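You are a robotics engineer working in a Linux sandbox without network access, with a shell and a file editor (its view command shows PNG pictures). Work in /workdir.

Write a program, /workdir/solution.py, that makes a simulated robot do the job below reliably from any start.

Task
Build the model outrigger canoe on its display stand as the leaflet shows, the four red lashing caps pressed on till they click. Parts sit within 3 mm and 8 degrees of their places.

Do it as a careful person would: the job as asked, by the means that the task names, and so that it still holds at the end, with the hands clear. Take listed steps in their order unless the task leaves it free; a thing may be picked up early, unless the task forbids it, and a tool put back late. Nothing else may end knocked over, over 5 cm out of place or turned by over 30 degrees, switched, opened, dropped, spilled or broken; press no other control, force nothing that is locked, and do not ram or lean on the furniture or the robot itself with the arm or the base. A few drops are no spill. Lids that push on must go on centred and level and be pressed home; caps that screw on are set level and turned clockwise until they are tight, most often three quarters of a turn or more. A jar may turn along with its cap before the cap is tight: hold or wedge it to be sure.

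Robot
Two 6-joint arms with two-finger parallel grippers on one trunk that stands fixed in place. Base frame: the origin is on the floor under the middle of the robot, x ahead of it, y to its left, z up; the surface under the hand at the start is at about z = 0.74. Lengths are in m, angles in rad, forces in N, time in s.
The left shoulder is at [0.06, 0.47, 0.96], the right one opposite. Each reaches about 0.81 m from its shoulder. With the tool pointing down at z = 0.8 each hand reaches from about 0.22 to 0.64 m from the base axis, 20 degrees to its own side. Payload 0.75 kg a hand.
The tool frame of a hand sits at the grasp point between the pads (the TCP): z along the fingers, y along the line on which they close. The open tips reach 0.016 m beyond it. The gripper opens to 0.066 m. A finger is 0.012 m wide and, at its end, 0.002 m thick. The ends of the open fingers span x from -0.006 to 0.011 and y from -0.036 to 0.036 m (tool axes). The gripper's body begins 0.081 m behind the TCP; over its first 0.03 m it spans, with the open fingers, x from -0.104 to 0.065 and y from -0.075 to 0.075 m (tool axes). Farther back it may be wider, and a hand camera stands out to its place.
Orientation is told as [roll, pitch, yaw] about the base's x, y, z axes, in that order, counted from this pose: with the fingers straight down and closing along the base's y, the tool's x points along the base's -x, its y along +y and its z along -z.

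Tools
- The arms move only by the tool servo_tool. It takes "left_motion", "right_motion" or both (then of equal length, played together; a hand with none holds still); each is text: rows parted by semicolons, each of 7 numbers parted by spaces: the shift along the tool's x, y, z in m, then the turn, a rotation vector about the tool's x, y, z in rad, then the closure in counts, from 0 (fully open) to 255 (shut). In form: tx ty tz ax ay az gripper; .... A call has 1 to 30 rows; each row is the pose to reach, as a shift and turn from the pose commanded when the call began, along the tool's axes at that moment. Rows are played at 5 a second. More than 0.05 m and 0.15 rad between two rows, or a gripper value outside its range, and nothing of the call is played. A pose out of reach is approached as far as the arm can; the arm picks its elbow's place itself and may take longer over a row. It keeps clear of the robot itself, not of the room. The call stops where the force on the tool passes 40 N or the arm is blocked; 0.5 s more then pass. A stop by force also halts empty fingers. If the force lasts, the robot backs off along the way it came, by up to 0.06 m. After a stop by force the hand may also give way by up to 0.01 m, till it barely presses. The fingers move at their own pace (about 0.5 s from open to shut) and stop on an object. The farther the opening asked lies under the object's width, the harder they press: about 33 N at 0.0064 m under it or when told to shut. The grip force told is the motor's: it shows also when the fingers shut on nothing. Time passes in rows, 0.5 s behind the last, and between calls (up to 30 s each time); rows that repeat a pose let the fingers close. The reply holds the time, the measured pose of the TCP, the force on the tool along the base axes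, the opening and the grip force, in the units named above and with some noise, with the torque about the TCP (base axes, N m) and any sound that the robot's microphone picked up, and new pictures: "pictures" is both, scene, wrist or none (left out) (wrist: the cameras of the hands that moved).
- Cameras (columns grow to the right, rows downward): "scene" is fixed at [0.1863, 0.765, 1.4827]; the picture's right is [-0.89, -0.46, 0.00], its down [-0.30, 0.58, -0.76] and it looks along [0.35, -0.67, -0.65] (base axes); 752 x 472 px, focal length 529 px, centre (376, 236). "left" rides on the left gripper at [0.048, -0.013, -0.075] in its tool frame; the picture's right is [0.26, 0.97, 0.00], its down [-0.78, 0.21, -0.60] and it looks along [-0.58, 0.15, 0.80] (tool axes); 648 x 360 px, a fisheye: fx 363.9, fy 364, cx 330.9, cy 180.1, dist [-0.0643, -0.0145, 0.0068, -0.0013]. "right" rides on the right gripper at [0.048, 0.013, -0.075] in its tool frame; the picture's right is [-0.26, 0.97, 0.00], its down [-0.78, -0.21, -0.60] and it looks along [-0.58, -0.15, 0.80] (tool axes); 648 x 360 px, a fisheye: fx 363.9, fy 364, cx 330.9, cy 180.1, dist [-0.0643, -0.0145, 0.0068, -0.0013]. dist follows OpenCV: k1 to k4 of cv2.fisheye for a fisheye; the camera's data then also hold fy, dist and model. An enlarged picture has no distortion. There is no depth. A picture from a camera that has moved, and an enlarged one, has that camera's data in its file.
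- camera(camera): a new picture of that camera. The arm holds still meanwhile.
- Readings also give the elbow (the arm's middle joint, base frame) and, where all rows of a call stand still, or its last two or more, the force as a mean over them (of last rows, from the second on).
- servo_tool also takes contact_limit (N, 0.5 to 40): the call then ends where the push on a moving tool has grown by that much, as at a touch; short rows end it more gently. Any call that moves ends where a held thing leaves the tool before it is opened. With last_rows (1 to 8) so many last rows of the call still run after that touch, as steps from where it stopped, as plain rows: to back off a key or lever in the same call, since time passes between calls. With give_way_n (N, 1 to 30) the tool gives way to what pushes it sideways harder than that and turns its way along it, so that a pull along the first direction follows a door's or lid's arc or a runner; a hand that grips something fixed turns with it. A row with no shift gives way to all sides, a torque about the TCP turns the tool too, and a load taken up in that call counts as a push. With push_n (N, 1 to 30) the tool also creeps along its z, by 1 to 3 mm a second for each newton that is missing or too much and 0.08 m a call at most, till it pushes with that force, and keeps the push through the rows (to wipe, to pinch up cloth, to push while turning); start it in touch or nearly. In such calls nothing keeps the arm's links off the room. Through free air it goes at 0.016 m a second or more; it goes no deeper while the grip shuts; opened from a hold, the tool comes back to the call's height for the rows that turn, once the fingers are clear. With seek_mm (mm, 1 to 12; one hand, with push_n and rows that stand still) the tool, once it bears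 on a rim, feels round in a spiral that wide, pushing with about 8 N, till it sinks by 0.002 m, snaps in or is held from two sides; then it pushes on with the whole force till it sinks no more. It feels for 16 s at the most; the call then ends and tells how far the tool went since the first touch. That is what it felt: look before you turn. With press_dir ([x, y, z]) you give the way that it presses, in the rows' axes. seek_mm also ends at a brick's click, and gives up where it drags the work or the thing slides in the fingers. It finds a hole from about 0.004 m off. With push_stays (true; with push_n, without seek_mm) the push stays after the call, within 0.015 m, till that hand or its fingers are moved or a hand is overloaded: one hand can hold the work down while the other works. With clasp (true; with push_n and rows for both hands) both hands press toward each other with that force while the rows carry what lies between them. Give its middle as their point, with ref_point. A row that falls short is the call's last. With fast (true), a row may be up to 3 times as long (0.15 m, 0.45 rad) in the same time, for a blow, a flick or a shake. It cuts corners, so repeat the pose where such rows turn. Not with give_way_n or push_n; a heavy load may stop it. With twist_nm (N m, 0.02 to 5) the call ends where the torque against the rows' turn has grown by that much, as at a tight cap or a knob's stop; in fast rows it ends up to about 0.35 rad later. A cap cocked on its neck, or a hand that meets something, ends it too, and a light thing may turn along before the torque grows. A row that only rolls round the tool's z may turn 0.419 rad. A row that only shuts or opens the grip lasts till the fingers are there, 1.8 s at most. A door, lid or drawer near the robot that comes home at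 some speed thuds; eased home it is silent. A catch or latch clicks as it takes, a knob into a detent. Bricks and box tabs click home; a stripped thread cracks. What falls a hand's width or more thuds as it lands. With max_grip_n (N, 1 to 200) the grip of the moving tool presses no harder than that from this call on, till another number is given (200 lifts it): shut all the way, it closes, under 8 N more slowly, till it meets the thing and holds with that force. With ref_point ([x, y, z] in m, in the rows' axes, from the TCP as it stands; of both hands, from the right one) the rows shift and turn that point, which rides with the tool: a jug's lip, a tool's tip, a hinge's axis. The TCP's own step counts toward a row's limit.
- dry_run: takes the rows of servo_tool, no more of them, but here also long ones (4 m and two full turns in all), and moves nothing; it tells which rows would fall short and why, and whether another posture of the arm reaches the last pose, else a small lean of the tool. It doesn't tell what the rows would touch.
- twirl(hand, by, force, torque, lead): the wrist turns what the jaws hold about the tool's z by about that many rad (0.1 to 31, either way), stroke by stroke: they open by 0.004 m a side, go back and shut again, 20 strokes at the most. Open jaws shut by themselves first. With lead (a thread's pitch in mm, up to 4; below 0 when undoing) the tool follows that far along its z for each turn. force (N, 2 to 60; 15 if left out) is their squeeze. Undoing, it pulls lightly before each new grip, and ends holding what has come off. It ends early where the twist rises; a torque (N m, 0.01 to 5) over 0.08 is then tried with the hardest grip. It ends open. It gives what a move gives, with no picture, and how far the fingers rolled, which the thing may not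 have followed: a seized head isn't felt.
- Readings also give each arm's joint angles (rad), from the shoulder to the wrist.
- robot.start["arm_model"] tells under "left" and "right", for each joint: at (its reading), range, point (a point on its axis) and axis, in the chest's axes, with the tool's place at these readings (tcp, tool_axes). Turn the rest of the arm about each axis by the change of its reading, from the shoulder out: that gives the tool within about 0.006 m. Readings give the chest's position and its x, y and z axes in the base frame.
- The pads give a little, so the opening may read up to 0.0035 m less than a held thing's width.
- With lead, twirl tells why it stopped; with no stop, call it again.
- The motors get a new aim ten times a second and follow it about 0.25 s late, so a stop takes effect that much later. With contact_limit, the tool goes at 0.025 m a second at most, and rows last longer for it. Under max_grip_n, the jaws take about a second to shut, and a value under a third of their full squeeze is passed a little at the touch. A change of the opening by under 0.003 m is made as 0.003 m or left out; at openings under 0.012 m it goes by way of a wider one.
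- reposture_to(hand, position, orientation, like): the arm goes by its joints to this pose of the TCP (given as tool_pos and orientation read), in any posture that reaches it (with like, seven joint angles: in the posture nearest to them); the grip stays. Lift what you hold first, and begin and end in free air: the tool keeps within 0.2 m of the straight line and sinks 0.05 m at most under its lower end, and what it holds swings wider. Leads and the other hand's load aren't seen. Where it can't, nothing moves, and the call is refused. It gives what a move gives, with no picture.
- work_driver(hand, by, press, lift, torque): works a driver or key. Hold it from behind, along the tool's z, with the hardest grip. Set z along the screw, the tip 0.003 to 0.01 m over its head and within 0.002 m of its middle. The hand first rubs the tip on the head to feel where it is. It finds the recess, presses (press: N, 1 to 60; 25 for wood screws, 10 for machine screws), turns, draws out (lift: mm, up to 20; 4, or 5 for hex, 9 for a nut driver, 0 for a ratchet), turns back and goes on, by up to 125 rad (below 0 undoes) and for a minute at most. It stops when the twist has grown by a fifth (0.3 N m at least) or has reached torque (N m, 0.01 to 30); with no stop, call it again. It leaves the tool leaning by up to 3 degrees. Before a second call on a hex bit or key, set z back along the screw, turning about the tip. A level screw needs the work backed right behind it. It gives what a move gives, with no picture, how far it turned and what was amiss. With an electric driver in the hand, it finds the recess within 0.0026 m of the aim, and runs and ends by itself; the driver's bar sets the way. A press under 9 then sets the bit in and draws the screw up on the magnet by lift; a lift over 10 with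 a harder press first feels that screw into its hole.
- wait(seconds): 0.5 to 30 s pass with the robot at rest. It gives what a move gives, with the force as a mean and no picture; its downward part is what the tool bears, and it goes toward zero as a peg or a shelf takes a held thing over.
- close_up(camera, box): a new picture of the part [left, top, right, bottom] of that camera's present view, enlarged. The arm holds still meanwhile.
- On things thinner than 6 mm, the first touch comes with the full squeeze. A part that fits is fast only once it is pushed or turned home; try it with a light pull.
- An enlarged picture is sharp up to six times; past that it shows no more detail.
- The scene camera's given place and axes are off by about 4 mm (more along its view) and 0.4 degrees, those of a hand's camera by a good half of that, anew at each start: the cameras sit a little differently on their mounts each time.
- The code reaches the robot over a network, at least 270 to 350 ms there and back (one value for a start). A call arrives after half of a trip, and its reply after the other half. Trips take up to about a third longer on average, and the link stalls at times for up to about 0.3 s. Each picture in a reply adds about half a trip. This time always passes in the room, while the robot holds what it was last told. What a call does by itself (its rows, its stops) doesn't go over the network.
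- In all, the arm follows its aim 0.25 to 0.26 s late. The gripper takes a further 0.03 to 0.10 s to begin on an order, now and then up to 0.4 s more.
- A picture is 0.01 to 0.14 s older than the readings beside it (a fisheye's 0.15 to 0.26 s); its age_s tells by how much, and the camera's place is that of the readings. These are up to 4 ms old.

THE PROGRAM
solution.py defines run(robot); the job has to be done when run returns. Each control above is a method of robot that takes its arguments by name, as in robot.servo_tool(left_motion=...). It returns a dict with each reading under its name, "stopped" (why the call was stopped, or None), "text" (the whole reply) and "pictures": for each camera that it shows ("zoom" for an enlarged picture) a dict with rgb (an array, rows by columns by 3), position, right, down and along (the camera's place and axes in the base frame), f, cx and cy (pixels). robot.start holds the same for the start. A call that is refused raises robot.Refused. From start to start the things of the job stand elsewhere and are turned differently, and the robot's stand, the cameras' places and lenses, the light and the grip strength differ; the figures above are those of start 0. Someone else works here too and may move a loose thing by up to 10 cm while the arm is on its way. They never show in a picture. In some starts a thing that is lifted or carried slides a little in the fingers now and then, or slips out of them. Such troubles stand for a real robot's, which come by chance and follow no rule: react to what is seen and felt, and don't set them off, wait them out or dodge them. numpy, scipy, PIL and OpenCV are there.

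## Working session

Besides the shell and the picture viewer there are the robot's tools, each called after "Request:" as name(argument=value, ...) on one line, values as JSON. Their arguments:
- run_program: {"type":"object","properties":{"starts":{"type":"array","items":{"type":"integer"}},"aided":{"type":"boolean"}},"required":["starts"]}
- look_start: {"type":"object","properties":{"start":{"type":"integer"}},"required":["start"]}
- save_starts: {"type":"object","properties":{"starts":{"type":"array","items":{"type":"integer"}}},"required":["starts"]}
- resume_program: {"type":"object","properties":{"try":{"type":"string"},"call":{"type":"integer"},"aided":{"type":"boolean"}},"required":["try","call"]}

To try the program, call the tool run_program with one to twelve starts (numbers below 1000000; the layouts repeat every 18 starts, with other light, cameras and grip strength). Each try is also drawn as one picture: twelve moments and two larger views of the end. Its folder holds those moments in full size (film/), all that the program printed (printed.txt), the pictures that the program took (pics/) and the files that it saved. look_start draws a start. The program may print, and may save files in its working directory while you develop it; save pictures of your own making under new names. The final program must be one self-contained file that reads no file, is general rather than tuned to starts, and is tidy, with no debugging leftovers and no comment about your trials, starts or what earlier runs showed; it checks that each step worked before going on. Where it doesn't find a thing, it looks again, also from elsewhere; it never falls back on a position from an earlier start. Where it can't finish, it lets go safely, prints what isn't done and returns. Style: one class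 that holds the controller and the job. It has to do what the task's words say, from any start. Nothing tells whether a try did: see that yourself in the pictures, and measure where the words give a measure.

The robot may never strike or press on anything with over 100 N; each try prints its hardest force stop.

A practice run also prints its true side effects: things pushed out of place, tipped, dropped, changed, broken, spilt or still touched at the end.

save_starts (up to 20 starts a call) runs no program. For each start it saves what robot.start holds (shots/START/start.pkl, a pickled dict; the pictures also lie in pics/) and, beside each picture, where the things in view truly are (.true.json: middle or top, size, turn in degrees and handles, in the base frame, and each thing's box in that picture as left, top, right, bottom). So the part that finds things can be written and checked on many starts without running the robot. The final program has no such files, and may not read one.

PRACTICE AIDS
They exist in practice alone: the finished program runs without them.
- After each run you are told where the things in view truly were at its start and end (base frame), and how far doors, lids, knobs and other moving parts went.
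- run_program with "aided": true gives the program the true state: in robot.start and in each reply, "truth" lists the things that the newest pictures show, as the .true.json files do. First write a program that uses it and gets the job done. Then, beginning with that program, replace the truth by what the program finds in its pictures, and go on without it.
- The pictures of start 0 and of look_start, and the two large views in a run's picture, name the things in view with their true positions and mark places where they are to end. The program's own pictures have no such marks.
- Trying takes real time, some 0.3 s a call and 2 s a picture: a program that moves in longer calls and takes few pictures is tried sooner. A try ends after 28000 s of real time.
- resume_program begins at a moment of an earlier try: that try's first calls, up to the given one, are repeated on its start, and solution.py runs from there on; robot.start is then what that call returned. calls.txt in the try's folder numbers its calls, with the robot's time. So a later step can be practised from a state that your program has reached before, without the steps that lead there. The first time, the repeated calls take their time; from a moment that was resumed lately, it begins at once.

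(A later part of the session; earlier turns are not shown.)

```bash
cd /workdir; sed -n 400,662p src/hands.py
```

```text
        best = best_poses(views, thing.form, poses, 0.3 * shift + 0.6, 0.15 * turn + 0.01, apply(inverse(W), about[:3, 3]), 8, about[:3, :3])[0][0]
        before, results = self.remember(), []
        for T, handicap in ((W, 0), (best, 0.03)):
            thing.T = inverse(self.pose(thing.parent)) @ T
            self.loosen(thing, 0.2 * shift + 0.4, 0.1 * turn + 0.01, about)
            scores = np.nan_to_num([self.match(view, [thing])[0] for view in views], nan=POOR)
            results.append((scores.mean() - handicap, scores, self.remember()))
            self.restore(before)
        _, scores, memory = max(results, key=lambda result: result[0])
        shown = scores.max() > (FAIR if scores.min() >= POOR else GOOD + 0.06)
        self.restore(memory if shown else before)
        if hasattr(thing.parent, "hand") and thing.parent.grasp.spins:
            self.centre(thing.parent.hand)
        self.note("  REGAIN", thing.kind, *[result[1].round(2) for result in results], (untwist(inverse(about) @ self.pose(thing) @ inverse(W) @ about) * 1e3).round(1))
        return scores * shown

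    def open_and_leave(self, hand):
        arm = self.arms[hand]
        arm.load = None
        self.grip(hand, spread_for(arm.grasp.width))
        self.slide(hand, self.tool(hand) @ frame(p=-Z * 0.045), 0.1)

    def release(self, hand, parent):
        self.attach(self.arms[hand].load, parent)
        self.open_and_leave(hand)

    def carry(self, hand, W):
        """Takes the held part to the pose W."""
        T = W @ inverse(self.arms[hand].load.T)
        self.make_room(hand, [T, shifted(T, Z * 0.04), shifted(T, Z * -0.03)], self.load(hand))
        self.travel(hand, T)

    def grounded(self, hand, T):
        """The tool's pose T, moved up or down till the held part or the fingertips just reach the table."""
        arm = self.arms[hand]
        lowest = (T @ arm.load.T)[..., 2, :] @ np.c_[arm.load.form.corners, np.ones(len(arm.load.form.corners))].T
        return shifted(T, (TABLE - np.minimum(lowest.min(-1), tip_height(T, spread_for(arm.grasp.width)) - 1.5 * MM))[..., None] * Z)

    def put_down(self, hand, W):
        thing = self.arms[hand].load
        self.carry(hand, shifted(W, Z * 0.025))
        self.loosen_grip(hand)
        self.sighted(self.arms[hand].camera, thing)
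        T = self.grounded(hand, np.array([W @ inverse(thing.T), self.tool(hand)]))
        fits = np.isfinite(self.awkwardness(hand, T, self.arms[hand].grasp.width)) & [angle(*T) < 0.25, True]
        if not fits.any():
            raise Setback("the %s has turned in the fingers" % thing.kind)
        for height in (0.006, -0.001):
            self.slide(hand, shifted(T[fits.argmax()], Z * height), 0.04, learn=height > 0)
        self.release(hand, None)
        self.lay(thing, 2, 0.05)
        thing.fallen = True
        self.sighted(self.arms[hand].camera, thing)

    def loosen_grip(self, hand):
        """Allows for the held part's having crept in the fingers."""
        arm = self.arms[hand]
        self.loosen(arm.load, [1, 0.3, 1], [0.01, 0.035, 0.01 + 0.015 * arm.grasp.spins], self.pads(hand))
        self.centre(hand)

    def centre(self, hand):
        """Takes it that the held part lies midway between the fingers, and a round shaft along them."""
        arm, pads = self.arms[hand], self.pads(hand)
        thing, spec, (i, j) = arm.load, KINDS[arm.load.kind], self.nearest_grasp(arm.load)
        aside, tilt = apply(thing.T @ spec.turns[j], spec.grasps[i].point)[1], thing.T[1, 2] * arm.grasp.spins
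        if arm.grasp.spins:
            self.loosen(thing, [0, 0.3, 0], [0.01, 0, 0], pads)
        midway = pads @ frame(rotation(X * tilt), -aside * Y) @ inverse(pads) @ self.pose(thing)
        self.assume(thing, midway, [999, 0.4, 999], [0.005 if arm.grasp.spins else 99, 99, 99], arm, pads)

    def foreseen(self, thing):
        """Points on the parts that will have been put on the hull and the stand when a thing's own turn comes."""
        earlier = itertools.takewhile(lambda step: step.kind != thing.kind, self.steps[3:] * (self.steps[2].done and thing.kind not in BOATS))
        return [apply(self.pose(self.the("stand")) @ step.T, KINDS[step.kind].form.skin) for step in earlier if not step.done]

    def set_aside(self, hand, keep_out=np.zeros((0, 3))):
        """Puts the held part down on a free spot of the table; if the hand can't lean as far as that takes, the part is left to tip over."""
        thing, width = self.arms[hand].load, self.arms[hand].grasp.width
        points = np.concatenate([self.cloud(), *self.foreseen(thing)])
        spots, costs = self.free_spots(thing, points, keep_out)
        costs, level = costs + 3 * norm(spots[:, :2, 3] - [0.4, 0.25 * SIDE[hand]], axis=1), spots @ inverse(thing.T)
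        upright = unit(np.cross(level[:, :3, 2], -Z)) * np.arccos(np.clip(-level[:, 2, 2:3], -1, 1))
        for share in (0, 0.15, 0.3, 0.6, 1):
            tools = level.copy()
            tools[:, :3, :3] = Rotation.from_rotvec(share * upright).as_matrix() @ level[:, :3, :3]
            tools = self.grounded(hand, tools)
            totals = costs + self.awkwardness(hand, tools, width) + 150 * np.maximum(0, (tools - level)[:, 2, 3] - 5 * MM)
            for i in np.argsort(totals)[:60]:
                if np.isfinite(totals[i] + self.tightness(hand, tools[i], width, points)):
                    return self.put_down(hand, tools[i] @ thing.T)
        raise Setback("no place to put the %s down" % thing.kind)

    def ground(self, points, without=None):
        """The height of the table, the stand's board or a rack under these points."""
        height = TABLE + 0 * points[..., 0]
        for thing in self.things:
            if thing.kind in TOPS and thing.found and thing is not without:
                over = (np.abs(apply(inverse(self.pose(thing)), points)[..., :2]) < TOPS[thing.kind][:2]).all(-1)
                height = np.where(over, TABLE + TOPS[thing.kind][2], height)
        return height

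    def resting(self, thing):
        """The pose at rest on the ground that is nearest to a thing's own."""
        spec, W = KINDS[thing.kind], self.pose(thing)
        rest = max((rest @ turn for rest in spec.rests for turn in spec.turns), key=lambda rest: rest[2, :3] @ W[2, :3])
        yaw = heading(frame(swing(W[:3, :3] @ rest[2, :3], Z) @ W[:3, :3] @ rest[:3, :3].T))
        weight = apply(W, spec.weight_at)
        return frame(rotation(Z * yaw), [*weight[:2], self.ground(weight, thing)]) @ rest

    def lay(self, thing, shift, turn, about=None):
        """Takes it that a thing has come to rest on the table, near its present pose."""
        self.put(thing, None, self.resting(thing))
        self.loosen(thing, [shift, shift, 0.2], [0.002, 0.002, turn], about)

    def fetch(self, thing, finish, most=3):
        """Gets hold of a part, changing the grasp up to so many times; gives the hand."""
        for changes in np.minimum((3, 2, 2, 1, 1, 0), most):
            if not hasattr(thing.parent, "hand"):
                self.uncover(thing)
            cost, hold = self.plan(thing, finish, changes)
            self.note("plan %.2f" % cost, hold.hand, hold.grasp.point * 1e3, hold.grasp.T[:3, 2], hold.change and ("handover" if hold.change.taker else "relay"))
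            if np.isinf(cost) and hasattr(thing.parent, "hand") and most:
                self.set_aside(thing.parent.hand)
                continue
            if np.isinf(cost):
                break
            if hasattr(thing.parent, "hand"):
                self.rename(thing, KINDS[thing.kind].turns[self.nearest_grasp(thing)[1]])
            else:
                seated = thing.parent and self.height(thing.step) < thing.step.depth
                self.rename(thing, hold.turn)
                self.pick(thing, hold.hand, hold.grasp, hold.askew)
                if seated:
                    self.draw_out(thing.step, hold.hand)
                self.slide(hold.hand, shifted(self.tool(hold.hand), Z * (0.015 if seated else 0.035)))
            if not hold.change:
                return hold.hand
            if hold.change.taker:
                self.carry(hold.hand, hold.change.T)
                self.rename(thing, hold.change.turn)
                self.loosen_grip(hold.hand)
                self.pick(thing, OTHER[hold.hand], hold.change.taker)
                self.slide(hold.hand, self.tool(hold.hand) @ frame(p=-Z * 0.03), 0.1)
                self.retire(hold.hand)
            else:
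                self.put_down(hold.hand, hold.change.T)
        raise Setback("no way to take the %s to its place" % thing.kind)

    def poke_poses(self, hand, point, points):
        """Poses in which the shut fingertips rest on a point from above; the best first, each with its cost."""
        turns = self.random.uniform([-np.pi, -0.8, -0.5], [np.pi, 0.8, 0.5], (800, 3)) * np.c_[np.ones(800), self.random.random((800, 2)) ** 0.7]
        tools = np.array([frame(rotation(Z * yaw) @ rotation([roll, lean, 0]) @ DOWN, point) for yaw, lean, roll in turns])
        tools = np.array([T @ frame(p=np.array([-3.5 + np.clip(T[2, 0] * 15, -3, 3), 0, -16]) * MM) for T in tools])
        costs = self.awkwardness(hand, tools, 0)
        for i in np.argsort(costs)[:np.isfinite(costs).sum()]:
            if self.clearance(hand, self.solve(hand, shifted(tools[i], Z * 0.012)), points, 0) > 8 * MM:
                yield costs[i], tools[i]

    def stroke(self, hand, thing, probe):
        """Joint waypoints in which an arm, its elbow still, draws a probe in from behind a part, or from as far out as it reaches."""
        skin, weight = (apply(self.pose(thing), points) for points in (thing.form.skin, KINDS[thing.kind].weight_at))
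        out = unit((weight - SHOULDER[hand]) * [1, 1, 0])
        beyond = ((skin - weight) @ out)[np.abs((skin - weight) @ np.cross(Z, out)) < 0.008].max(initial=0) + 0.01 + 0.1 * (probe[2, 3] - TIP[2])
        spots = np.r_[weight[:2], self.ground(weight) - 2 * MM] + np.outer(beyond - np.arange(0, 0.2, 0.002), out)
        for first in np.linspace(0.85, 0.25, 7):
            path = []
            for lean in np.linspace(first, first - 0.4, 6):
                R = rotation(Z * math.atan2(out[1], out[0])) @ rotation(Y * -lean) @ DOWN
                joints = self.solve(hand, np.array([frame(R, spot) for spot in spots]) @ inverse(probe))
                elbow = path[0][2] if path else joints[np.argmax(leeway(joints) > -0.025), 2]
                path.append(np.array([np.interp(elbow, joints[:, 2], column) for column in joints.T]))
            if min(map(leeway, path)) > -0.03:
                break
        return path

    def raking(self, hand, thing, probe):
        """How far a stroke begins behind a part; minus infinity if it misses the part, or if that or the hand would run into something."""
        skin, points = apply(self.pose(thing), thing.form.skin), self.cloud([thing])
        tools = [self.frames(hand, q)[-1] for q in self.stroke(hand, thing, probe) if leeway(q) > -0.03]
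        if len(tools) < 6:
            return -np.inf
        first, last = (tools[0] @ probe)[:3, 3], (tools[-1] @ probe)[:3, 3]
        way, solid = (last - first) * [0.8, 0.8, 0], cKDTree(points[np.abs(points[:, 2] - skin[:, 2].min() - 0.016) < 0.014, :2])
        gaps, behind = [solid.query((skin[::3] + share * way)[:, :2])[0].min() for share in np.linspace(0, 1, 6)], (skin - first) @ unit(way)
        clear = min(self.clearance(hand, self.solve(hand, shifted(T, Z * 0.014)), points, 0) for T in tools) > 6 * MM
        return behind.mean() if clear and min(gaps) > min(gaps[0] - MM, 0.004) and behind.mean() > 0 and np.ptp(skin[:, 2]) < 0.055 else -np.inf

    def rake(self, thing):
        """Draws a low part that can't be grasped where it lies toward a shoulder, with the shut fingertips or else with a paddle."""
        paddle = next((other for other in self.loose() if other.kind == "paddle" and np.isfinite(self.access(other)[0])), None)
        for probe in (FINGERTIPS, PADDLE_END)[:1 + bool(paddle)]:
            behind, hand = max((self.raking(hand, thing, probe), hand) for hand in self.free_hands())
            if np.isfinite(behind):
                break
        else:
            raise Setback("no way to take the %s" % thing.kind)
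        self.note("rake", thing.kind, hand, probe[2, 3], behind)
        if probe is PADDLE_END:
            lengthwise = np.array([grasp.T[2, 2] < -0.99 and not grasp.spins for grasp in KINDS["paddle"].grasps])
            self.fetch(paddle, {side: np.where(lengthwise & (side == hand), 0, np.inf) for side in HANDS})
            probe = frame(swing(Z, -paddle.T[:3, 2]), apply(paddle.T, Z * -6 * MM))
        path, height = self.stroke(hand, thing, probe), np.ptp(apply(self.pose(thing), thing.form.skin)[:, 2]) + 0.016
        tools = [self.frames(hand, q)[-1] for q in (path[0] - np.eye(6)[1] * height / 0.7, path[0], path[-1])]
        self.make_room(hand, tools, self.load(hand))
        self.travel(hand, tools[0], 0)
        self.sighted(self.arms[hand].camera, thing)
        path = self.stroke(hand, thing, probe)
        self.play(hand, path[:1], 0.04, learn=False)
        self.play(hand, path[1:], 0.04, learn=False)
        self.slide(hand, shifted(self.tool(hand), Z * (height + 0.02)))
        thing.T = shifted(thing.T, ((tools[2] - tools[1]) @ probe)[:3, 3] * [0.6, 0.6, 0])
        self.forget(thing, fallen=True)
        if self.arms[hand].load:
            self.park(paddle, thing.seen_at + circle(0, 0, 0, 70) * MM)
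        raise Setback("the %s has been drawn nearer" % thing.kind)

    def uncover(self, thing):
        """Puts aside the loose parts that keep the hands from a thing."""
        while np.isinf(self.access(thing)[0]):
            loose = sorted((other for other in self.loose() if other is not thing and not other.blocked),
                           key=lambda other: norm(self.middle(other) - self.middle(thing)) - other.form.radius)[:5]
            for count in (1, 2, 3):
                cost, group = min([(self.access(thing, group)[0] + sum(other.form.radius for other in group) / 0.06, group)
                                   for group in itertools.combinations(loose, count)], key=lambda option: option[0], default=(np.inf, ()))
                if np.isfinite(cost):
                    break
            else:
                if thing.parent:
                    raise Setback("no way to take the %s off" % thing.kind)
                self.rake(thing)
            thing.blocked, middle = True, self.middle(thing)
            try:
                self.park(min(group, key=lambda other: self.access(other)[0]), middle + circle(0, 0, 0, 70) * MM)
            finally:
                thing.blocked = False

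    def loose(self):
        return [thing for thing in self.things if thing.found and thing.parent is None and KINDS[thing.kind].grasps and thing.kind != "stand"]

    def parking(self, thing, keep_out):
        """For each hand and grasp, the cost of putting a part down on a free spot of the table."""
        spec = KINDS[thing.kind]
        spots, costs = self.free_spots(thing, self.cloud([thing]), keep_out)
        tools = raised(spots[np.argsort(costs)[:80], None, None] @ spec.tools, spec.widths)
        if len(tools) < 3:
            raise Setback("no place to put the %s down" % thing.kind)
        return {hand: np.sort(self.awkwardness(hand, tools, spec.widths).min(2), 0)[:3].mean(0) for hand in HANDS}

    def park(self, thing, keep_out):
        """Moves a part to a free spot of the table."""
        self.note("park", thing.kind)
        self.set_aside(self.fetch(thing, self.parking(thing, keep_out)), keep_out)

    @staticmethod
    def distrust(step, hand):
        """For each grasp, a cost for its being like one with which the part did not go in."""
        tools = KINDS[step.kind].tools
        return sum(3 * (norm(tools[..., :3, :] - T[:3], axis=(-2, -1)).min(1) < 0.6) for side, T in step.failures if side == hand)

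    def finishing(self, step, thing):
        points = self.cloud([thing])
        return {hand: 1.5 * self.stances(step.kind, self.goal(step), hand, points, step.depth + 0.02)[0] + self.leverage(step)
                + self.blindness(step, hand) + self.distrust(step, hand) for hand in HANDS}
```

```bash
cd /workdir; grep -n "SETBACK\|drag\|grip \|-----" runs/059_start113/log.txt | head -90; echo; cat runs/059_start113/printed.txt | head -60
```

```text
62:[82 143s] ----- 1 float
63:[82 143s] drag 7.51 -> 7.22 at 0.94
66:[89 157s] grip stand left 56.8 56.4
70:[100 178s] grip float left 19.6 20.6
88:[133 240s] ----- 2 hull
93:[143 270s] grip cap left 13.8 15.6
99:[161 308s] grip cap right 14.0 15.6
106:[175 337s] grip boom right 14.0 14.2
113:[192 372s] grip seat right 13.0 14.0
119:[208 402s] grip hull right 45.8 45.5
120:[210 410s] drag 12.00 -> 0.00 at 0.94
123:[217 423s] grip stand left 56.8 56.4
125:[218 427s] SETBACK Setback('the left hand was stopped: stopped in row 13 (left hand): the held thing left the tool; the commanded pose is now the measured one')
131:[227 439s] drag 10.00 -> 0.05 at 0.94
134:[233 451s] grip stand left 56.8 56.4
136:[234 455s] SETBACK Setback('the left hand was stopped: stopped in row 14 (left hand): the held thing left the tool; the commanded pose is now the measured one')
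143:[243 466s] drag 8.56 -> 0.08 at 0.94
146:[249 477s] grip stand left 56.8 56.4
148:[250 483s] SETBACK Setback('the left hand was stopped: stopped in row 21 (left hand): the held thing left the tool; the commanded pose is now the measured one')
154:[259 499s] drag 8.02 -> 0.34 at 0.94
157:[265 510s] grip stand left 56.8 56.4
159:[266 515s] SETBACK Setback('the left hand was stopped: stopped in row 17 (left hand): the held thing left the tool; the commanded pose is now the measured one')
165:[276 534s] drag 7.09 -> 0.69 at 0.94
168:[282 546s] grip stand left 56.8 56.4
170:[283 552s] SETBACK Setback('the left hand was stopped: stopped in row 23 (left hand): the held thing left the tool; the commanded pose is now the measured one')
176:[292 563s] drag 5.95 -> 0.19 at 0.94
179:[299 575s] grip stand left 56.8 56.4
181:[300 582s] SETBACK Setback('the left hand was stopped: stopped in row 30 (left hand): the held thing left the tool; the commanded pose is now the measured one')
183:[302 585s] SETBACK Setback('the left hand was stopped: stopped in row 4 (left hand): the held thing left the tool; the commanded pose is now the measured one')
190:[310 597s] drag 5.07 -> 0.00 at 0.94
193:[316 610s] grip stand left 56.8 56.4
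195:[317 616s] SETBACK Setback('the left hand was stopped: stopped in row 20 (left hand): the held thing left the tool; the commanded pose is now the measured one')
202:[327 633s] drag 3.06 -> 0.01 at 0.94
205:[333 643s] grip stand left 56.8 56.4
207:[334 649s] SETBACK Setback('the left hand was stopped: stopped in row 23 (left hand): the held thing left the tool; the commanded pose is now the measured one')
218:[359 699s] grip float right 19.6 20.6
233:[392 742s] grip hull right 46.8 45.5
234:[395 755s] drag 9.86 -> 0.01 at 0.94
237:[402 768s] grip stand left 56.8 56.4
239:[403 775s] SETBACK Setback('the left hand was stopped: stopped in row 29 (left hand): the held thing left the tool; the commanded pose is now the measured one')
245:[413 792s] drag 10.05 -> 0.01 at 0.94
248:[420 809s] grip stand left 56.8 56.4
250:[422 819s] SETBACK Setback('the left hand was stopped: stopped in row 10 (left hand): the held thing left the tool; the commanded pose is now the measured one')
252:[424 822s] SETBACK Setback('the left hand was stopped: stopped in row 4 (left hand): the held thing left the tool; the commanded pose is now the measured one')
253:[424 822s] ----- 10 cap
261:[440 840s] SETBACK Setback('the float has left its place')
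272:[456 878s] SETBACK Setback('no place to put the hull down')
273:[456 878s] SETBACK Setback('no place to put the hull down')
274:[456 878s] SETBACK Setback('no place to put the hull down')
278:[466 905s] SETBACK Setback('the hull is not where it was')
293:[496 979s] grip float right 19.6 20.6
310:[532 1032s] grip cap right 13.6 15.6
319:[554 1062s] ----- 11 cap
323:[564 1083s] grip cap right 13.6 15.6
347:[621 1173s] ----- 17 paddle
351:[628 1190s] grip paddle left 5.8 6.4
363:[657 1236s] SETBACK Setback('the paddle does not sit right')
369:[669 1256s] grip paddle right 6.0 6.4
382:[699 1289s] ----- 18 paddle
386:[705 1303s] grip paddle left 5.8 6.4
404:[743 1358s] ----- 2 hull
405:[743 1358s] SETBACK Setback('no way to take the hull')
406:[743 1358s] SETBACK Setback('no way to take the hull')
407:[743 1358s] SETBACK Setback('no way to take the hull')
408:[743 1358s] SETBACK Setback('no way to take the hull')
409:[743 1358s] SETBACK Setback('no way to take the hull')
410:[743 1358s] SETBACK Setback('no way to take the hull')
411:[743 1358s] SETBACK Setback('no way to take the hull')
412:[743 1358s] SETBACK Setback('no way to take the hull')
413:[743 1358s] SETBACK Setback('no way to take the hull')
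414:[743 1358s] SETBACK Setback('no way to take the hull')
415:[743 1358s] SETBACK Setback('no way to take the hull')
416:[743 1358s] SETBACK Setback('no way to take the hull')
423:[754 1393s] ----- 2 hull
424:[754 1393s] SETBACK Setback('no way to take the hull')
425:[754 1393s] SETBACK Setback('no way to take the hull')
426:[754 1393s] SETBACK Setback('no way to take the hull')
427:[754 1393s] SETBACK Setback('no way to take the hull')
428:[754 1393s] SETBACK Setback('no way to take the hull')
429:[754 1393s] SETBACK Setback('no way to take the hull')
430:[754 1393s] SETBACK Setback('no way to take the hull')
431:[754 1393s] SETBACK Setback('no way to take the hull')
432:[754 1393s] SETBACK Setback('no way to take the hull')
433:[754 1393s] SETBACK Setback('no way to take the hull')
434:[754 1393s] SETBACK Setback('no way to take the hull')
435:[754 1393s] SETBACK Setback('no way to take the hull')

At 427 s: the left hand was stopped: stopped in row 13 (left hand): the held thing left the tool; the commanded pose is now the measured one
At 455 s: the left hand was stopped: stopped in row 14 (left hand): the held thing left the tool; the commanded pose is now the measured one
At 483 s: the left hand was stopped: stopped in row 21 (left hand): the held thing left the tool; the commanded pose is now the measured one
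At 515 s: the left hand was stopped: stopped in row 17 (left hand): the held thing left the tool; the commanded pose is now the measured one
At 552 s: the left hand was stopped: stopped in row 23 (left hand): the held thing left the tool; the commanded pose is now the measured one
At 582 s: the left hand was stopped: stopped in row 30 (left hand): the held thing left the tool; the commanded pose is now the measured one
At 585 s: the left hand was stopped: stopped in row 4 (left hand): the held thing left the tool; the commanded pose is now the measured one
At 616 s: the left hand was stopped: stopped in row 20 (left hand): the held thing left the tool; the commanded pose is now the measured one
At 649 s: the left hand was stopped: stopped in row 23 (left hand): the held thing left the tool; the commanded pose is now the measured one
At 775 s: the left hand was stopped: stopped in row 29 (left hand): the held thing left the tool; the commanded pose is now the measured one
At 819 s: the left hand was stopped: stopped in row 10 (left hand): the held thing left the tool; the commanded pose is now the measured one
At 822 s: the left hand was stopped: stopped in row 4 (left hand): the held thing left the tool; the commanded pose is now the measured one
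At 840 s: the float has left its place
At 878 s: no place to put the hull down
At 878 s: no place to put the hull down
At 878 s: no place to put the hull down
At 905 s: the hull is not where it was
At 1236 s: the paddle does not sit right
At 1358 s: no way to take the hull
At 1358 s: no way to take the hull
At 1358 s: no way to take the hull
At 1358 s: no way to take the hull
At 1358 s: no way to take the hull
At 1358 s: no way to take the hull
At 1358 s: no way to take the hull
At 1358 s: no way to take the hull
At 1358 s: no way to take the hull
At 1358 s: no way to take the hull
At 1358 s: no way to take the hull
At 1358 s: no way to take the hull
At 1393 s: no way to take the hull
At 1393 s: no way to take the hull
At 1393 s: no way to take the hull
At 1393 s: no way to take the hull
At 1393 s: no way to take the hull
At 1393 s: no way to take the hull
At 1393 s: no way to take the hull
At 1393 s: no way to take the hull
At 1393 s: no way to take the hull
At 1393 s: no way to take the hull
At 1393 s: no way to take the hull
At 1393 s: no way to take the hull
Not done: hull, seat, seat, seat, boom, boom, cap, cap, platform, tiki, drum, prow, stern, large_sail, small_sail, click of a cap, click of a cap
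not done [2, 3, 4, 5, 6, 7, 8, 9, 12, 13, 14, 15, 16, 19, 20] cpu 206 real 1753 ['303076']
```

```bash
cd /workdir; grep -n "left the tool\|def play\|def servo\|def slide\|def grip\|def stopped\|def call\|def send\|def release\|def open_and_leave" src/*.py; 
```

```text
src/body.py:18:def gripper_body(hand):
src/body.py:33:def gripper_gap(hand, points, opening):
src/body.py:43:def gripper_points(hand, opening, step=1):
src/core.py:35:    def call(self, control, **arguments):
src/core.py:427:    def send(self, hand, aims, **options):
src/core.py:445:    def play(self, hand, path, speed=0.2, learn=True, **options):
src/core.py:479:    def slide(self, hand, T, speed=0.06, **options):
src/core.py:485:    def grip(self, hand, opening, **options):
src/hands.py:416:    def open_and_leave(self, hand):
src/hands.py:422:    def release(self, hand, parent):
```

```bash
cd /workdir; sed -n 20,75p src/core.py; sed -n 395,488p src/core.py; sed -n 118,140p runs/059_start113/log.txt; sed -n 215,222p runs/059_start113/calls.txt | cut -c1-420
```

```text
        self.covariance, self.things, self.arms, self.nodes = np.zeros((0, 0)), [], {}, []
        self.random, self.steps, self.clicks, self.drags = np.random.default_rng(0), leaflet(), 0, 0
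        for hand in HANDS:
            arm = self.arms[hand] = Record(
                hand=hand, base=self.node(None, frame(p=SHOULDER[hand]), spread([5, 5, 2], 0.006)),
                offset=np.zeros(6), offset_at=self.reserve(np.diag([0.02, 0.012, 0.015, 0.05, 0.04, 0.03]) ** 2),
                wobble=np.zeros(6), wobble_at=self.reserve(np.diag(WOBBLE) ** 2),
                aim=None, closure=0, lag=LAG.copy(), seen_from=self.joints(hand), load=None, grasp=None, held_at=0)
            mount = inverse(self.read_tool(hand)) @ camera_frame(robot.start["pictures"][hand])
            arm.camera = self.camera(hand, arm, mount, spread([1.8, 1.8, 2.8], 0.004))
        self.scene = self.camera("scene", None, camera_frame(robot.start["pictures"]["scene"]), spread([4, 4, 6], 0.007))
        for name in KIT:
            self.add(name)
        self.searched, self.area, self.leaflet = np.zeros(len(CELLS)), WORK_AREA.copy(), np.zeros((0, 3))

    def call(self, control, **arguments):
        """Works one of the robot's controls, and counts the caps that are heard to click on or pop off meanwhile."""
        try:
            reply = getattr(self.robot, control)(**arguments)
        except self.robot.Refused as refusal:
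            raise Setback("%s was refused: %s" % (control, refusal))
        sounds = str(reply.get("heard"))
        self.clicks += sounds.count("snap") - sounds.count("pop")
        return reply

    # -------------------------------------------------------------- where things are
    # One Kalman filter holds the errors of the arms and cameras and the pose of every thing.

    def reserve(self, covariance):
        first = len(self.covariance)
        self.covariance = np.pad(self.covariance, (0, 6))
        self.covariance[first:, first:] = covariance
        return slice(first, first + 6)

    def node(self, parent, T, covariance, **fields):
        self.nodes.append(Record(parent=parent, T=T, at=self.reserve(covariance), **fields))
        return self.nodes[-1]

    def camera(self, name, parent, T, covariance):
        picture = self.robot.start["pictures"][name]
        return self.node(parent, T, covariance, name=name, colours=[], table=None, size=np.array(np.shape(picture["rgb"])[1::-1]),
                         focal=np.array([picture["f"], picture.get("fy") or picture["f"]]), centre=np.array([picture["cx"], picture["cy"]]),
                         dist=picture["dist"] if picture.get("model") == "fisheye" else PINHOLE)

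    def add(self, name):
        self.things.append(self.node(None, np.eye(4), np.zeros((6, 6)), kind=name, form=KINDS[name].form,
                                     found=False, fallen=False, propped=False, blocked=False, lingers=False, glimpse=None, seen_at=None, sought=0, step=None))
        return self.things[-1]

    def the(self, name):
        return next(thing for thing in self.things if thing.kind == name)

    def read_tool(self, hand):
        R = Rotation.from_euler("xyz", self.reading[hand + "_orientation"]).as_matrix() @ DOWN
        return frame(R, self.reading[hand + "_tool_pos"])

        paths.sort(key=lambda path: sum(map(length, path, path[1:])) + 0.1 * len(path))
        for margin in (20 * MM, 8 * MM, 3 * MM, -2 * MM)[:3 + brushing]:
            for path in paths:
                if all(free(a, b, margin) for a, b in zip([path[0], path[-2], *path[1:-2]], [path[1], path[-1], *path[2:-1]])):
                    return [b for a, b in zip(path, path[1:]) if b is not a]
        self.note("ROUTE", start, goal, [gap for _, gap in ends], len(exits(start)), len(exits(goal)))
        raise Setback("no free way for the %s hand" % hand)

    # -------------------------------------------------------------- moving

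    def lag(self, arm, q, way):
        """How far the joints stay off their aims after turning this way; a joint that is to rest gets the middle."""
        lag = arm.lag * self.lag_scale(q)
        return lag.mean(0) + (lag[1] - lag[0]) / 2 * np.clip(way / 1.2e-3, -1, 1)

    @staticmethod
    def lag_scale(q):
        scale = np.ones((2, 6))
        scale[0, 1] = max(0.3, (UPPER_ARM[0] * math.cos(q[1]) + UPPER_ARM[2] * math.sin(q[1]) + FOREARM * math.sin(q[1] + q[2])) / 0.5)
        return scale

    def aim(self, hand):
        """The pose that the arm has last been told; at the start and after a stop it is told anew to stay where it is."""
        arm, q = self.arms[hand], self.joints(hand)
        if arm.aim is None:
            arm.aim, aim = self.read_tool(hand), tool_at(hand, q - self.lag(arm, q, 0 * q))
            with contextlib.suppress(Setback):
                self.reading = self.call("reposture_to", hand=hand, position=aim[:3, 3].tolist(), like=self.reading[hand + "_joint angles"],
                                         orientation=Rotation.from_matrix(aim[:3, :3] @ DOWN).as_euler("xyz").tolist())
                arm.aim = self.read_tool(hand) if self.reading["stopped"] else aim
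        return arm.aim

    def send(self, hand, aims, **options):
        """Plays these aims for the tool, one a row; a stop is a setback."""
        arm, rows = self.arms[hand], []
        for aim in aims:
            last = rows[-1] if rows else self.aim(hand)
            count = int(max(norm(aim[:3, 3] - last[:3, 3]) / 0.048, angle(aim, last) / 0.145)) + 1
            rows += [between(last, aim, i / count) for i in range(1, count + 1)]
        for first in range(0, len(rows), 30):
            back, part = inverse(arm.aim), rows[first:first + 30]
            text = "; ".join(" ".join("%.6f" % x for x in untwist(back @ row)) + " %d" % arm.closure for row in part)
            self.reading = self.call("servo_tool", **{hand + "_motion": text}, **options)
            arm.aim = part[-1]
            if self.reading["stopped"] or any("out of reach" in key for key in self.reading):
                arm.aim = self.arms[OTHER[hand]].aim = None
                raise Setback("the %s hand was stopped: %s" % (hand, self.reading["stopped"] or "out of reach"))
        if norm(self.reading[hand + "_contact_force"]) > OVERLOAD:
            arm.aim = self.arms[OTHER[hand]].aim = None

    def play(self, hand, path, speed=0.2, learn=True, **options):
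        """Runs the arm through joint waypoints, aiming ahead of each joint by its lag."""
        arm, start, aims = self.arms[hand], self.joints(hand), []
        path = [q for a, b in zip([start, *path], path) for q in legs(a, b)]
        for a, b in zip([start, *path], path):
            way, stretched = b - a, min(a[2], b[2]) < STRETCHED
            count = int(norm(way * [0.6, 0.5, 0.4, 0.2, 0.2, 0.2]) / (0.2 * speed)) + 1
            way[1:3] += stretched * 0.9e-3 * np.sign(way[1] + way[2])
            aims += [q - self.lag(arm, q, way) for q in np.linspace(a, b, count + 1)[0 if stretched or count > 1 and not aims else 1:]]
        aims = np.clip(aims, JOINT_RANGE[0] - 0.06, JOINT_RANGE[1] + 0.025)
        self.send(hand, [tool_at(hand, q) for q in aims], **options)
        if learn and norm((self.tool(hand) - self.frames(hand, path[-1])[-1])[:3, 3]) > 0.014:
            self.note("ASTRAY", hand, (self.tool(hand) - self.frames(hand, path[-1])[-1])[:3, 3])
            arm.aim = None
        elif learn and len(path) == 1:
            way = path[-1] - start
            self.learn(arm, aims[-1], way * ((np.abs(way) > 5e-3) & (np.abs(way) < 0.15)), 0.15)

    def learn(self, arm, aim, way, gain):
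        """Updates the lag of the joints that have just turned toward their aims."""
        q = self.joints(arm.hand)
        behind = (q - aim) / self.lag_scale(q)
        for joint in np.nonzero(way)[0]:
            at = int(way[joint] > 0), joint
            arm.lag[at] += gain * np.clip(behind[at] - arm.lag[at], -0.009, 0.009)
        arm.lag = np.clip(arm.lag, LAG - np.ptp(LAG, axis=0) / 2 - 0.004, LAG + np.ptp(LAG, axis=0) / 2 + 0.004)

    def inch(self, hand, way, gain=0.3):
        """Turns some joints a little, and leaves all aims where friction holds the joints best."""
        arm, q = self.arms[hand], self.joints(hand)
        aim = q + way - self.lag(arm, q, np.sign(way))
        self.send(hand, [tool_at(hand, p) for p in (aim, aim, q + way - self.lag(arm, q, 0 * way))])
        self.learn(arm, aim, way, gain)

    def slide(self, hand, T, speed=0.06, **options):
        """Moves the tool to T on a straight line."""
        start = self.tool(hand)
        count = int(max(norm(T[:3, 3] - start[:3, 3]) / 0.035, angle(T, start) / 0.2)) + 1
        self.play(hand, [self.solve(hand, between(start, T, i / count)) for i in range(1, count + 1)], speed, **options)

    def grip(self, hand, opening, **options):
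        arm = self.arms[hand]
        arm.closure = int(np.interp(opening, *CLOSURES))
        self.send(hand, [self.aim(hand)] * 2, **options)
[204 396s]   sighted hull [0.744 0.766 0.806]
[208 402s] grip hull right 45.8 45.5
[210 410s] drag 12.00 -> 0.00 at 0.94
[212 415s]   sighted stand [0.7]
[214 418s]   sighted stand [0.699 0.799 0.778]
[217 423s] grip stand left 56.8 56.4
   !! 218 servo_tool {'stopped in row 13 (left hand)': 'the held thing left the tool; the commanded pose is now the measured one', 'stopped': 'stopped in row 13 (left hand): the held thing left the tool; the commanded pose is now the measured one'}
[218 427s] SETBACK Setback('the left hand was stopped: stopped in row 13 (left hand): the held thing left the tool; the commanded pose is now the measured one')
[220 429s] examine [570. 113. 748.] ['stand']
[223 433s]   try stand [0.664 0.749 0.891]
[224 433s] confirm left stand [np.float64(0.69), np.float64(0.68)] [610. 107. 757.]
[224 433s] recheck float
[227 439s]   insp [0.73 0.55] [0.75 0.81] rel [-1.  -0.6  0.4 -0.3 -0.   0. ] [-51.  -61.9  21.7]
[227 439s] drag 10.00 -> 0.05 at 0.94
[229 445s]   sighted stand [0.709]
[231 447s]   sighted stand [0.703 0.792 0.78 ]
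[233 451s] grip stand left 56.8 56.4
   !! 234 servo_tool {'stopped in row 14 (left hand)': 'the held thing left the tool; the commanded pose is now the measured one', 'stopped': 'stopped in row 14 (left hand): the held thing left the tool; the commanded pose is now the measured one'}
[234 455s] SETBACK Setback('the left hand was stopped: stopped in row 14 (left hand): the held thing left the tool; the commanded pose is now the measured one')
[236 458s] examine [548.  72. 748.] ['stand']
[237 458s]   try stand [0.671 0.828 0.719]
[238 458s] confirm scene stand [np.float64(0.73), np.float64(0.72)] [595.  66. 758.]
[240 463s] recheck stand True True
215 419.7 s servo_tool
216 420.8 s servo_tool
217 422.7 s servo_tool
218 426.6 s servo_tool
219 427.6 s reposture_to
220 429.2 s servo_tool
221 429.6 s close_up
222 433.3 s servo_tool
```

```bash
cd /workdir; grep -n "SETBACK\|drag\|grip \|-----\|rake\|park" runs/059_start111/log.txt | cut -c1-170 | head -90; grep -c "held thing left" runs/05[6-9]*/printed.txt | grep -v ":0"; grep -n '"stand"' src/kit.py src/forms.py src/shapes.py
```

```text
83:[91 148s] ----- 1 float
87:[97 159s] grip float left 19.4 20.6
89:[99 164s] SETBACK Setback('the left hand was stopped: stopped in row 4 (left hand): the held thing left the tool; the commanded pose is now the measured one')
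101:[116 195s] rake float right 0.105 0.10704059806699455
105:[124 224s] grip paddle left 5.7 6.4
109:[137 257s] grip paddle right 3.2 4.2
112:[147 292s] park paddle
116:[156 320s] grip paddle left 5.7 6.4
120:[167 341s] SETBACK Setback('the float has been drawn nearer')
124:[171 345s] rake float right 0.105 0.11325985433043774
128:[177 362s] grip paddle left 5.7 6.4
132:[189 391s] grip paddle right 3.2 4.2
135:[200 431s] park paddle
139:[209 462s] grip paddle left 5.7 6.4
143:[220 484s] SETBACK Setback('the float has been drawn nearer')
148:[224 490s] rake float right 0.105 0.1173234544435477
152:[230 508s] grip paddle left 5.6 6.4
156:[242 541s] grip paddle right 3.4 4.2
160:[252 577s] park paddle
164:[265 610s] grip paddle left 5.7 6.4
168:[276 632s] SETBACK Setback('the float has been drawn nearer')
173:[280 642s] rake float right 0.105 0.11730070507684008
177:[287 661s] grip paddle left 5.6 6.4
181:[300 692s] grip paddle right 3.4 4.2
184:[310 722s] park paddle
188:[320 752s] grip paddle left 5.7 6.4
192:[331 773s] SETBACK Setback('the float has been drawn nearer')
197:[335 781s] rake float right 0.105 0.11718667010693114
201:[341 800s] grip paddle left 5.7 6.4
206:[356 829s] grip paddle right 3.4 4.2
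209:[365 858s] park paddle
213:[377 892s] grip paddle left 5.9 6.4
217:[388 913s] SETBACK Setback('the float has been drawn nearer')
228:[407 960s] rake float right 0.105 0.11728074012544044
232:[413 977s] grip paddle left 5.6 6.4
236:[427 1010s] grip paddle right 3.2 4.2
239:[437 1041s] park paddle
243:[447 1071s] grip paddle left 5.7 6.4
247:[458 1093s] SETBACK Setback('the float has been drawn nearer')
252:[462 1100s] rake float right 0.105 0.11725550314274474
256:[468 1120s] grip paddle left 5.6 6.4
261:[479 1144s] SETBACK Setback('the right hand was stopped: stopped in row 2 (left hand): the held thing left the tool; the commanded pose is now the measured one')
268:[491 1165s] rake float right 0.105 0.11718634057456627
272:[498 1192s] grip paddle left 5.7 6.4
276:[509 1219s] grip paddle right 3.2 4.2
279:[519 1249s] park paddle
283:[529 1278s] grip paddle left 5.7 6.4
287:[540 1301s] SETBACK Setback('the float has been drawn nearer')
292:[544 1308s] rake float right 0.105 0.11739361408244899
296:[550 1326s] grip paddle left 5.7 6.4
300:[562 1352s] grip paddle right 3.2 4.2
303:[571 1374s] park paddle
307:[579 1399s] grip paddle left 5.7 6.4
311:[590 1424s] SETBACK Setback('the float has been drawn nearer')
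319:[599 1437s] rake float right 0.105 0.11732576483186091
323:[608 1458s] grip paddle left 5.7 6.4
327:[622 1488s] grip paddle right 3.2 4.2
330:[631 1510s] park paddle
334:[639 1533s] grip paddle left 5.9 6.4
338:[652 1564s] SETBACK Setback('the float has been drawn nearer')
343:[656 1573s] rake float right 0.105 0.11631553869955132
347:[663 1596s] grip paddle left 5.7 6.4
351:[676 1627s] grip paddle right 3.2 4.2
354:[685 1649s] park paddle
358:[694 1674s] grip paddle left 5.7 6.4
362:[706 1701s] SETBACK Setback('the float has been drawn nearer')
363:[706 1701s] ----- 2 hull
364:[706 1701s] park cap
368:[712 1714s] grip cap right 13.9 15.6
371:[721 1733s] park boom
375:[728 1752s] grip boom right 13.8 14.2
378:[736 1766s] park cap
382:[743 1782s] grip cap right 13.5 15.6
389:[756 1807s] park float
390:[756 1807s] rake float left 0.105 0.11635837423297278
394:[762 1827s] grip paddle left 5.5 6.4
400:[778 1869s] grip paddle right 5.6 6.4
404:[790 1897s] grip paddle left 3.2 4.2
407:[799 1920s] park paddle
411:[807 1942s] grip paddle right 5.7 6.4
415:[818 1962s] SETBACK Setback('the float has been drawn nearer')
423:[831 1996s] grip hull right 46.7 45.5
424:[833 2004s] drag 2.69 -> 2.92 at 0.94
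425:[833 2004s] drag 2.69 -> 2.92 at 0.89
426:[833 2004s] drag 2.69 -> 2.92 at 0.00
431:[840 2022s] SETBACK Setback('no way to take the hull to its place')
435:[846 2034s] grip hull right 46.0 45.5
437:[849 2043s] drag 2.69 -> 2.92 at 0.94
438:[849 2043s] drag 2.69 -> 2.92 at 0.89
439:[849 2043s] drag 2.69 -> 2.92 at 0.00
runs/057_start95/printed.txt:10
runs/058_start103/printed.txt:1
runs/058_start107/printed.txt:1
runs/059_start110/printed.txt:1
runs/059_start111/printed.txt:2
runs/059_start112/printed.txt:1
runs/059_start113/printed.txt:12
src/kit.py:49:    "stand": kind(stand_shape(), 1, (0, 0, 7), [-Z], *[site((s * x, y, 24), Y, Z, width, 48) for s in (-1, 1) for x, y, width in ((50, -61, 37), (60, 55, 56.4))]),
src/kit.py:73:TOPS = {"stand": np.array([150, 87.5, 12]) * MM, "rail": np.array([4.7, 61.2, 4.4]) * MM,
src/kit.py:79:KIT = ("stand", "hull", "float", "post_rack", "sail_rack", "paddle_rack", "large_sail", "small_sail", "stern", "paddle", "paddle", "platform",
src/kit.py:101:    stand = step("stand", (0, 0, 0), 0)
```

```bash
cd /workdir; grep -n "confirm.*stand\|drag\|recheck" runs/059_start113/log.txt | cut -c1-150 | head -50; grep -n "def stand_shape" -A16 src/forms.py src/shapes.py | cut -c1-220; sed -n 20,50p src/kit.py | cut -c1-220; cat dev/exp6.py | head -70
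```

```text
3:[10 18s] confirm left stand [np.float64(0.69)] [669. 159. 758.]
56:[54 85s] recheck paddle True True
57:[56 89s] recheck paddle True True
63:[82 143s] drag 7.51 -> 7.22 at 0.94
120:[210 410s] drag 12.00 -> 0.00 at 0.94
128:[224 433s] confirm left stand [np.float64(0.69), np.float64(0.68)] [610. 107. 757.]
129:[224 433s] recheck float
131:[227 439s] drag 10.00 -> 0.05 at 0.94
139:[238 458s] confirm scene stand [np.float64(0.73), np.float64(0.72)] [595.  66. 758.]
140:[240 463s] recheck stand True True
141:[240 463s] recheck float
143:[243 466s] drag 8.56 -> 0.08 at 0.94
151:[256 491s] confirm left stand [np.float64(0.75), np.float64(0.73)] [564.  36. 758.]
152:[256 491s] recheck float
154:[259 499s] drag 8.02 -> 0.34 at 0.94
162:[272 524s] confirm left stand [np.float64(0.71), np.float64(0.69)] [548.  16. 758.]
163:[272 524s] recheck float
165:[276 534s] drag 7.09 -> 0.69 at 0.94
173:[289 558s] confirm left stand [np.float64(0.73), np.float64(0.68)] [522.  19. 757.]
174:[289 558s] recheck float
176:[292 563s] drag 5.95 -> 0.19 at 0.94
186:[304 585s] confirm scene stand [np.float64(0.72), np.float64(0.69)] [443.  21. 758.]
187:[307 591s] recheck stand True True
188:[307 591s] recheck float
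190:[310 597s] drag 5.07 -> 0.00 at 0.94
198:[321 618s] confirm scene stand [np.float64(0.73), np.float64(0.68)] [395.  42. 758.]
199:[324 628s] recheck stand True True
200:[324 628s] recheck float
202:[327 633s] drag 3.06 -> 0.01 at 0.94
210:[340 655s] confirm left stand [np.float64(0.68), np.float64(0.67)] [311.  -9. 758.]
211:[340 655s] recheck float
234:[395 755s] drag 9.86 -> 0.01 at 0.94
242:[409 780s] confirm left stand [np.float64(0.69), np.float64(0.66)] [305. -13. 758.]
243:[409 780s] recheck float
245:[413 792s] drag 10.05 -> 0.01 at 0.94
254:[424 822s] recheck float
264:[445 854s] confirm left stand [np.float64(0.67), np.float64(0.65)] [403.  22. 758.]
267:[449 867s] recheck stand True True
271:[456 878s] recheck float True True
289:[490 967s] recheck hull True True
398:[732 1337s] recheck float
417:[743 1358s] recheck float
436:[754 1393s] recheck float
src/shapes.py:4:def stand_shape():
src/shapes.py-5-    board, thick = 12, 3.8
src/shapes.py-6-    pieces = [box(-150, 150, -175 / 2, 175 / 2, 0, board, "blue")]
src/shapes.py-7-    for s in (-1, 1):
src/shapes.py-8-        for x, y, outer, low, high, bed, top in ((60, 55.0, 28.2, 20.5, 23.6, 24.8, 34.0), (50, -61.5, 18.5, 10.1, 18.0, 25.2, 35.1)):
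src/shapes.py-9-            x0, x1 = s * x - thick, s * x + thick
src/shapes.py-10-            pieces.append(box(x0, x1, y - outer, y + outer, board, bed, "dark"))
src/shapes.py-11-            pieces += [loft([oblong(x0, x1, y + k * low, y + k * outer, bed), oblong(x0, x1, y + k * high, y + k * outer, top)], "dark") for k in (-1, 1)]
src/shapes.py-12-        x, y, radius, top = s * 128.3, -5.3, 9.3, 30.3
src/shapes.py-13-        pieces += [lathe(x, y, [(radius, board), (radius, top)]), mark(circle(x, y, top, 4.0))]
src/shapes.py-14-    return shape(*pieces)
src/shapes.py-15-
src/shapes.py-16-
src/shapes.py-17-def hull_shape():
src/shapes.py-18-    deck, beam, well, notch = 39.4, 23.4, (68.7, 14.3), 7.2
src/shapes.py-19-    stations = [(70, beam, 0), (110, 21.8, 0), (140, 19.4, 1.1), (165, 16.2, 4.8), (185, 13.0, 14.7), (205, 7.3, 25.5)]
src/shapes.py-20-    pieces = [boat(stations, [(0.64, 0), (0.89, 0.29), (1, 1)], deck, "rust"), mark(oblong(-well[0], well[0], -well[1], well[1], deck))]
def edgewise(point, closing, width):
    """The grasps on the edges of a flat part, which are the only ones while it lies on a face."""
    return [grasp for side in (-1, 1) for grasp in site(point, closing, side * Y, width, 60)]


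def rest(form, weight_at, down):
    """The pose on a table, with its weight over the origin, of a shape that lies on the face its weight bears on along down."""
    faces = ConvexHull(form.corners).equations
    heights = -faces[:, :3] @ weight_at - faces[:, 3]
    face = np.argmax(faces[:, :3] @ down / heights)
    R = swing(faces[face, :3], -Z)
    return frame(R, Z * heights[face] - R @ weight_at)


def kind(form, turns, weight_at, downs, *sites):
    """A kind of part: its shape, the turns about z that leave it alike, its centre of mass, how it can lie and its grasps."""
    grasps = [grasp for grasps in sites for grasp in grasps
              if min(gripper_gap(hand, apply(inverse(grasp.T), form.skin), grasp.width + 6 * MM) for hand in HANDS) > 0]
    turns, weight_at = np.array([placed(yaw=2 * np.pi * i / turns) for i in range(turns)]), np.array(weight_at) * MM
    return Record(form=form, turns=turns, weight_at=weight_at, grasps=grasps, rests=[rest(form, weight_at, down) for down in downs],
                  gaps={}, tools=np.array([turns @ grasp.T for grasp in grasps]), widths=np.array([[grasp.width] for grasp in grasps]))


def sail_sites(top, heights):
    widths = np.interp([*heights, 37], [15, top], [10.8, 5.6])
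    return [site((0, 0, z), Y, Z, width, turns=4 if z == 37 else 1, spins=True) for z, width in zip([*heights, 37], widths)]


KINDS = {
    "stand": kind(stand_shape(), 1, (0, 0, 7), [-Z], *[site((s * x, y, 24), Y, Z, width, 48) for s in (-1, 1) for x, y, width in ((50, -61, 37), (60, 55, 56.4))]),
    "float": kind(float_shape(), 2, (0, 0, 11), [-Z, Y], *[site((x, 0, 9), Y, Z, 20.6, 72) for x in (0, 24)]),
from devkit import *
from job import *
import traceback
class Exp(Dev,Job):
    def note(b,*a): b.say(*a)
    def overview(b,*a):
        v=super().overview(*a); cv2.imwrite('o/w%04d.jpg'%b.robot.n,bright(v.rgb)[...,::-1],[1,88]); return v
    def survey(b):
        super().survey(); pickle.dump([(t.kind,b.pose(t),t.found) for t in b.things],open('layout.pkl','wb')); b.say('MISSING',[t.kind for t in b.things if not t.found])
    stop=None
    def snap(b,name):
        super().snap(name)
        if name==b.stop: raise RuntimeError('stop')
def run(robot):
    if robot.start['t']<1: b=Exp(Tap(robot)); b.begin(); go=b.build
    else:
        line=[l.split() for l in open('/workdir/dev/resume.txt') if abs(float(l.split()[2])-robot.start['t'])<6][0]
        b=resume(Exp,robot,*line[:2]); go=b.carry_on; Exp.stop=line[3]
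    try: go()
    except Exception as e: b.say(traceback.format_exc()); print('FAILED',repr(e))
    try: b.finish()
    except Exception as e: b.say(traceback.format_exc())
```

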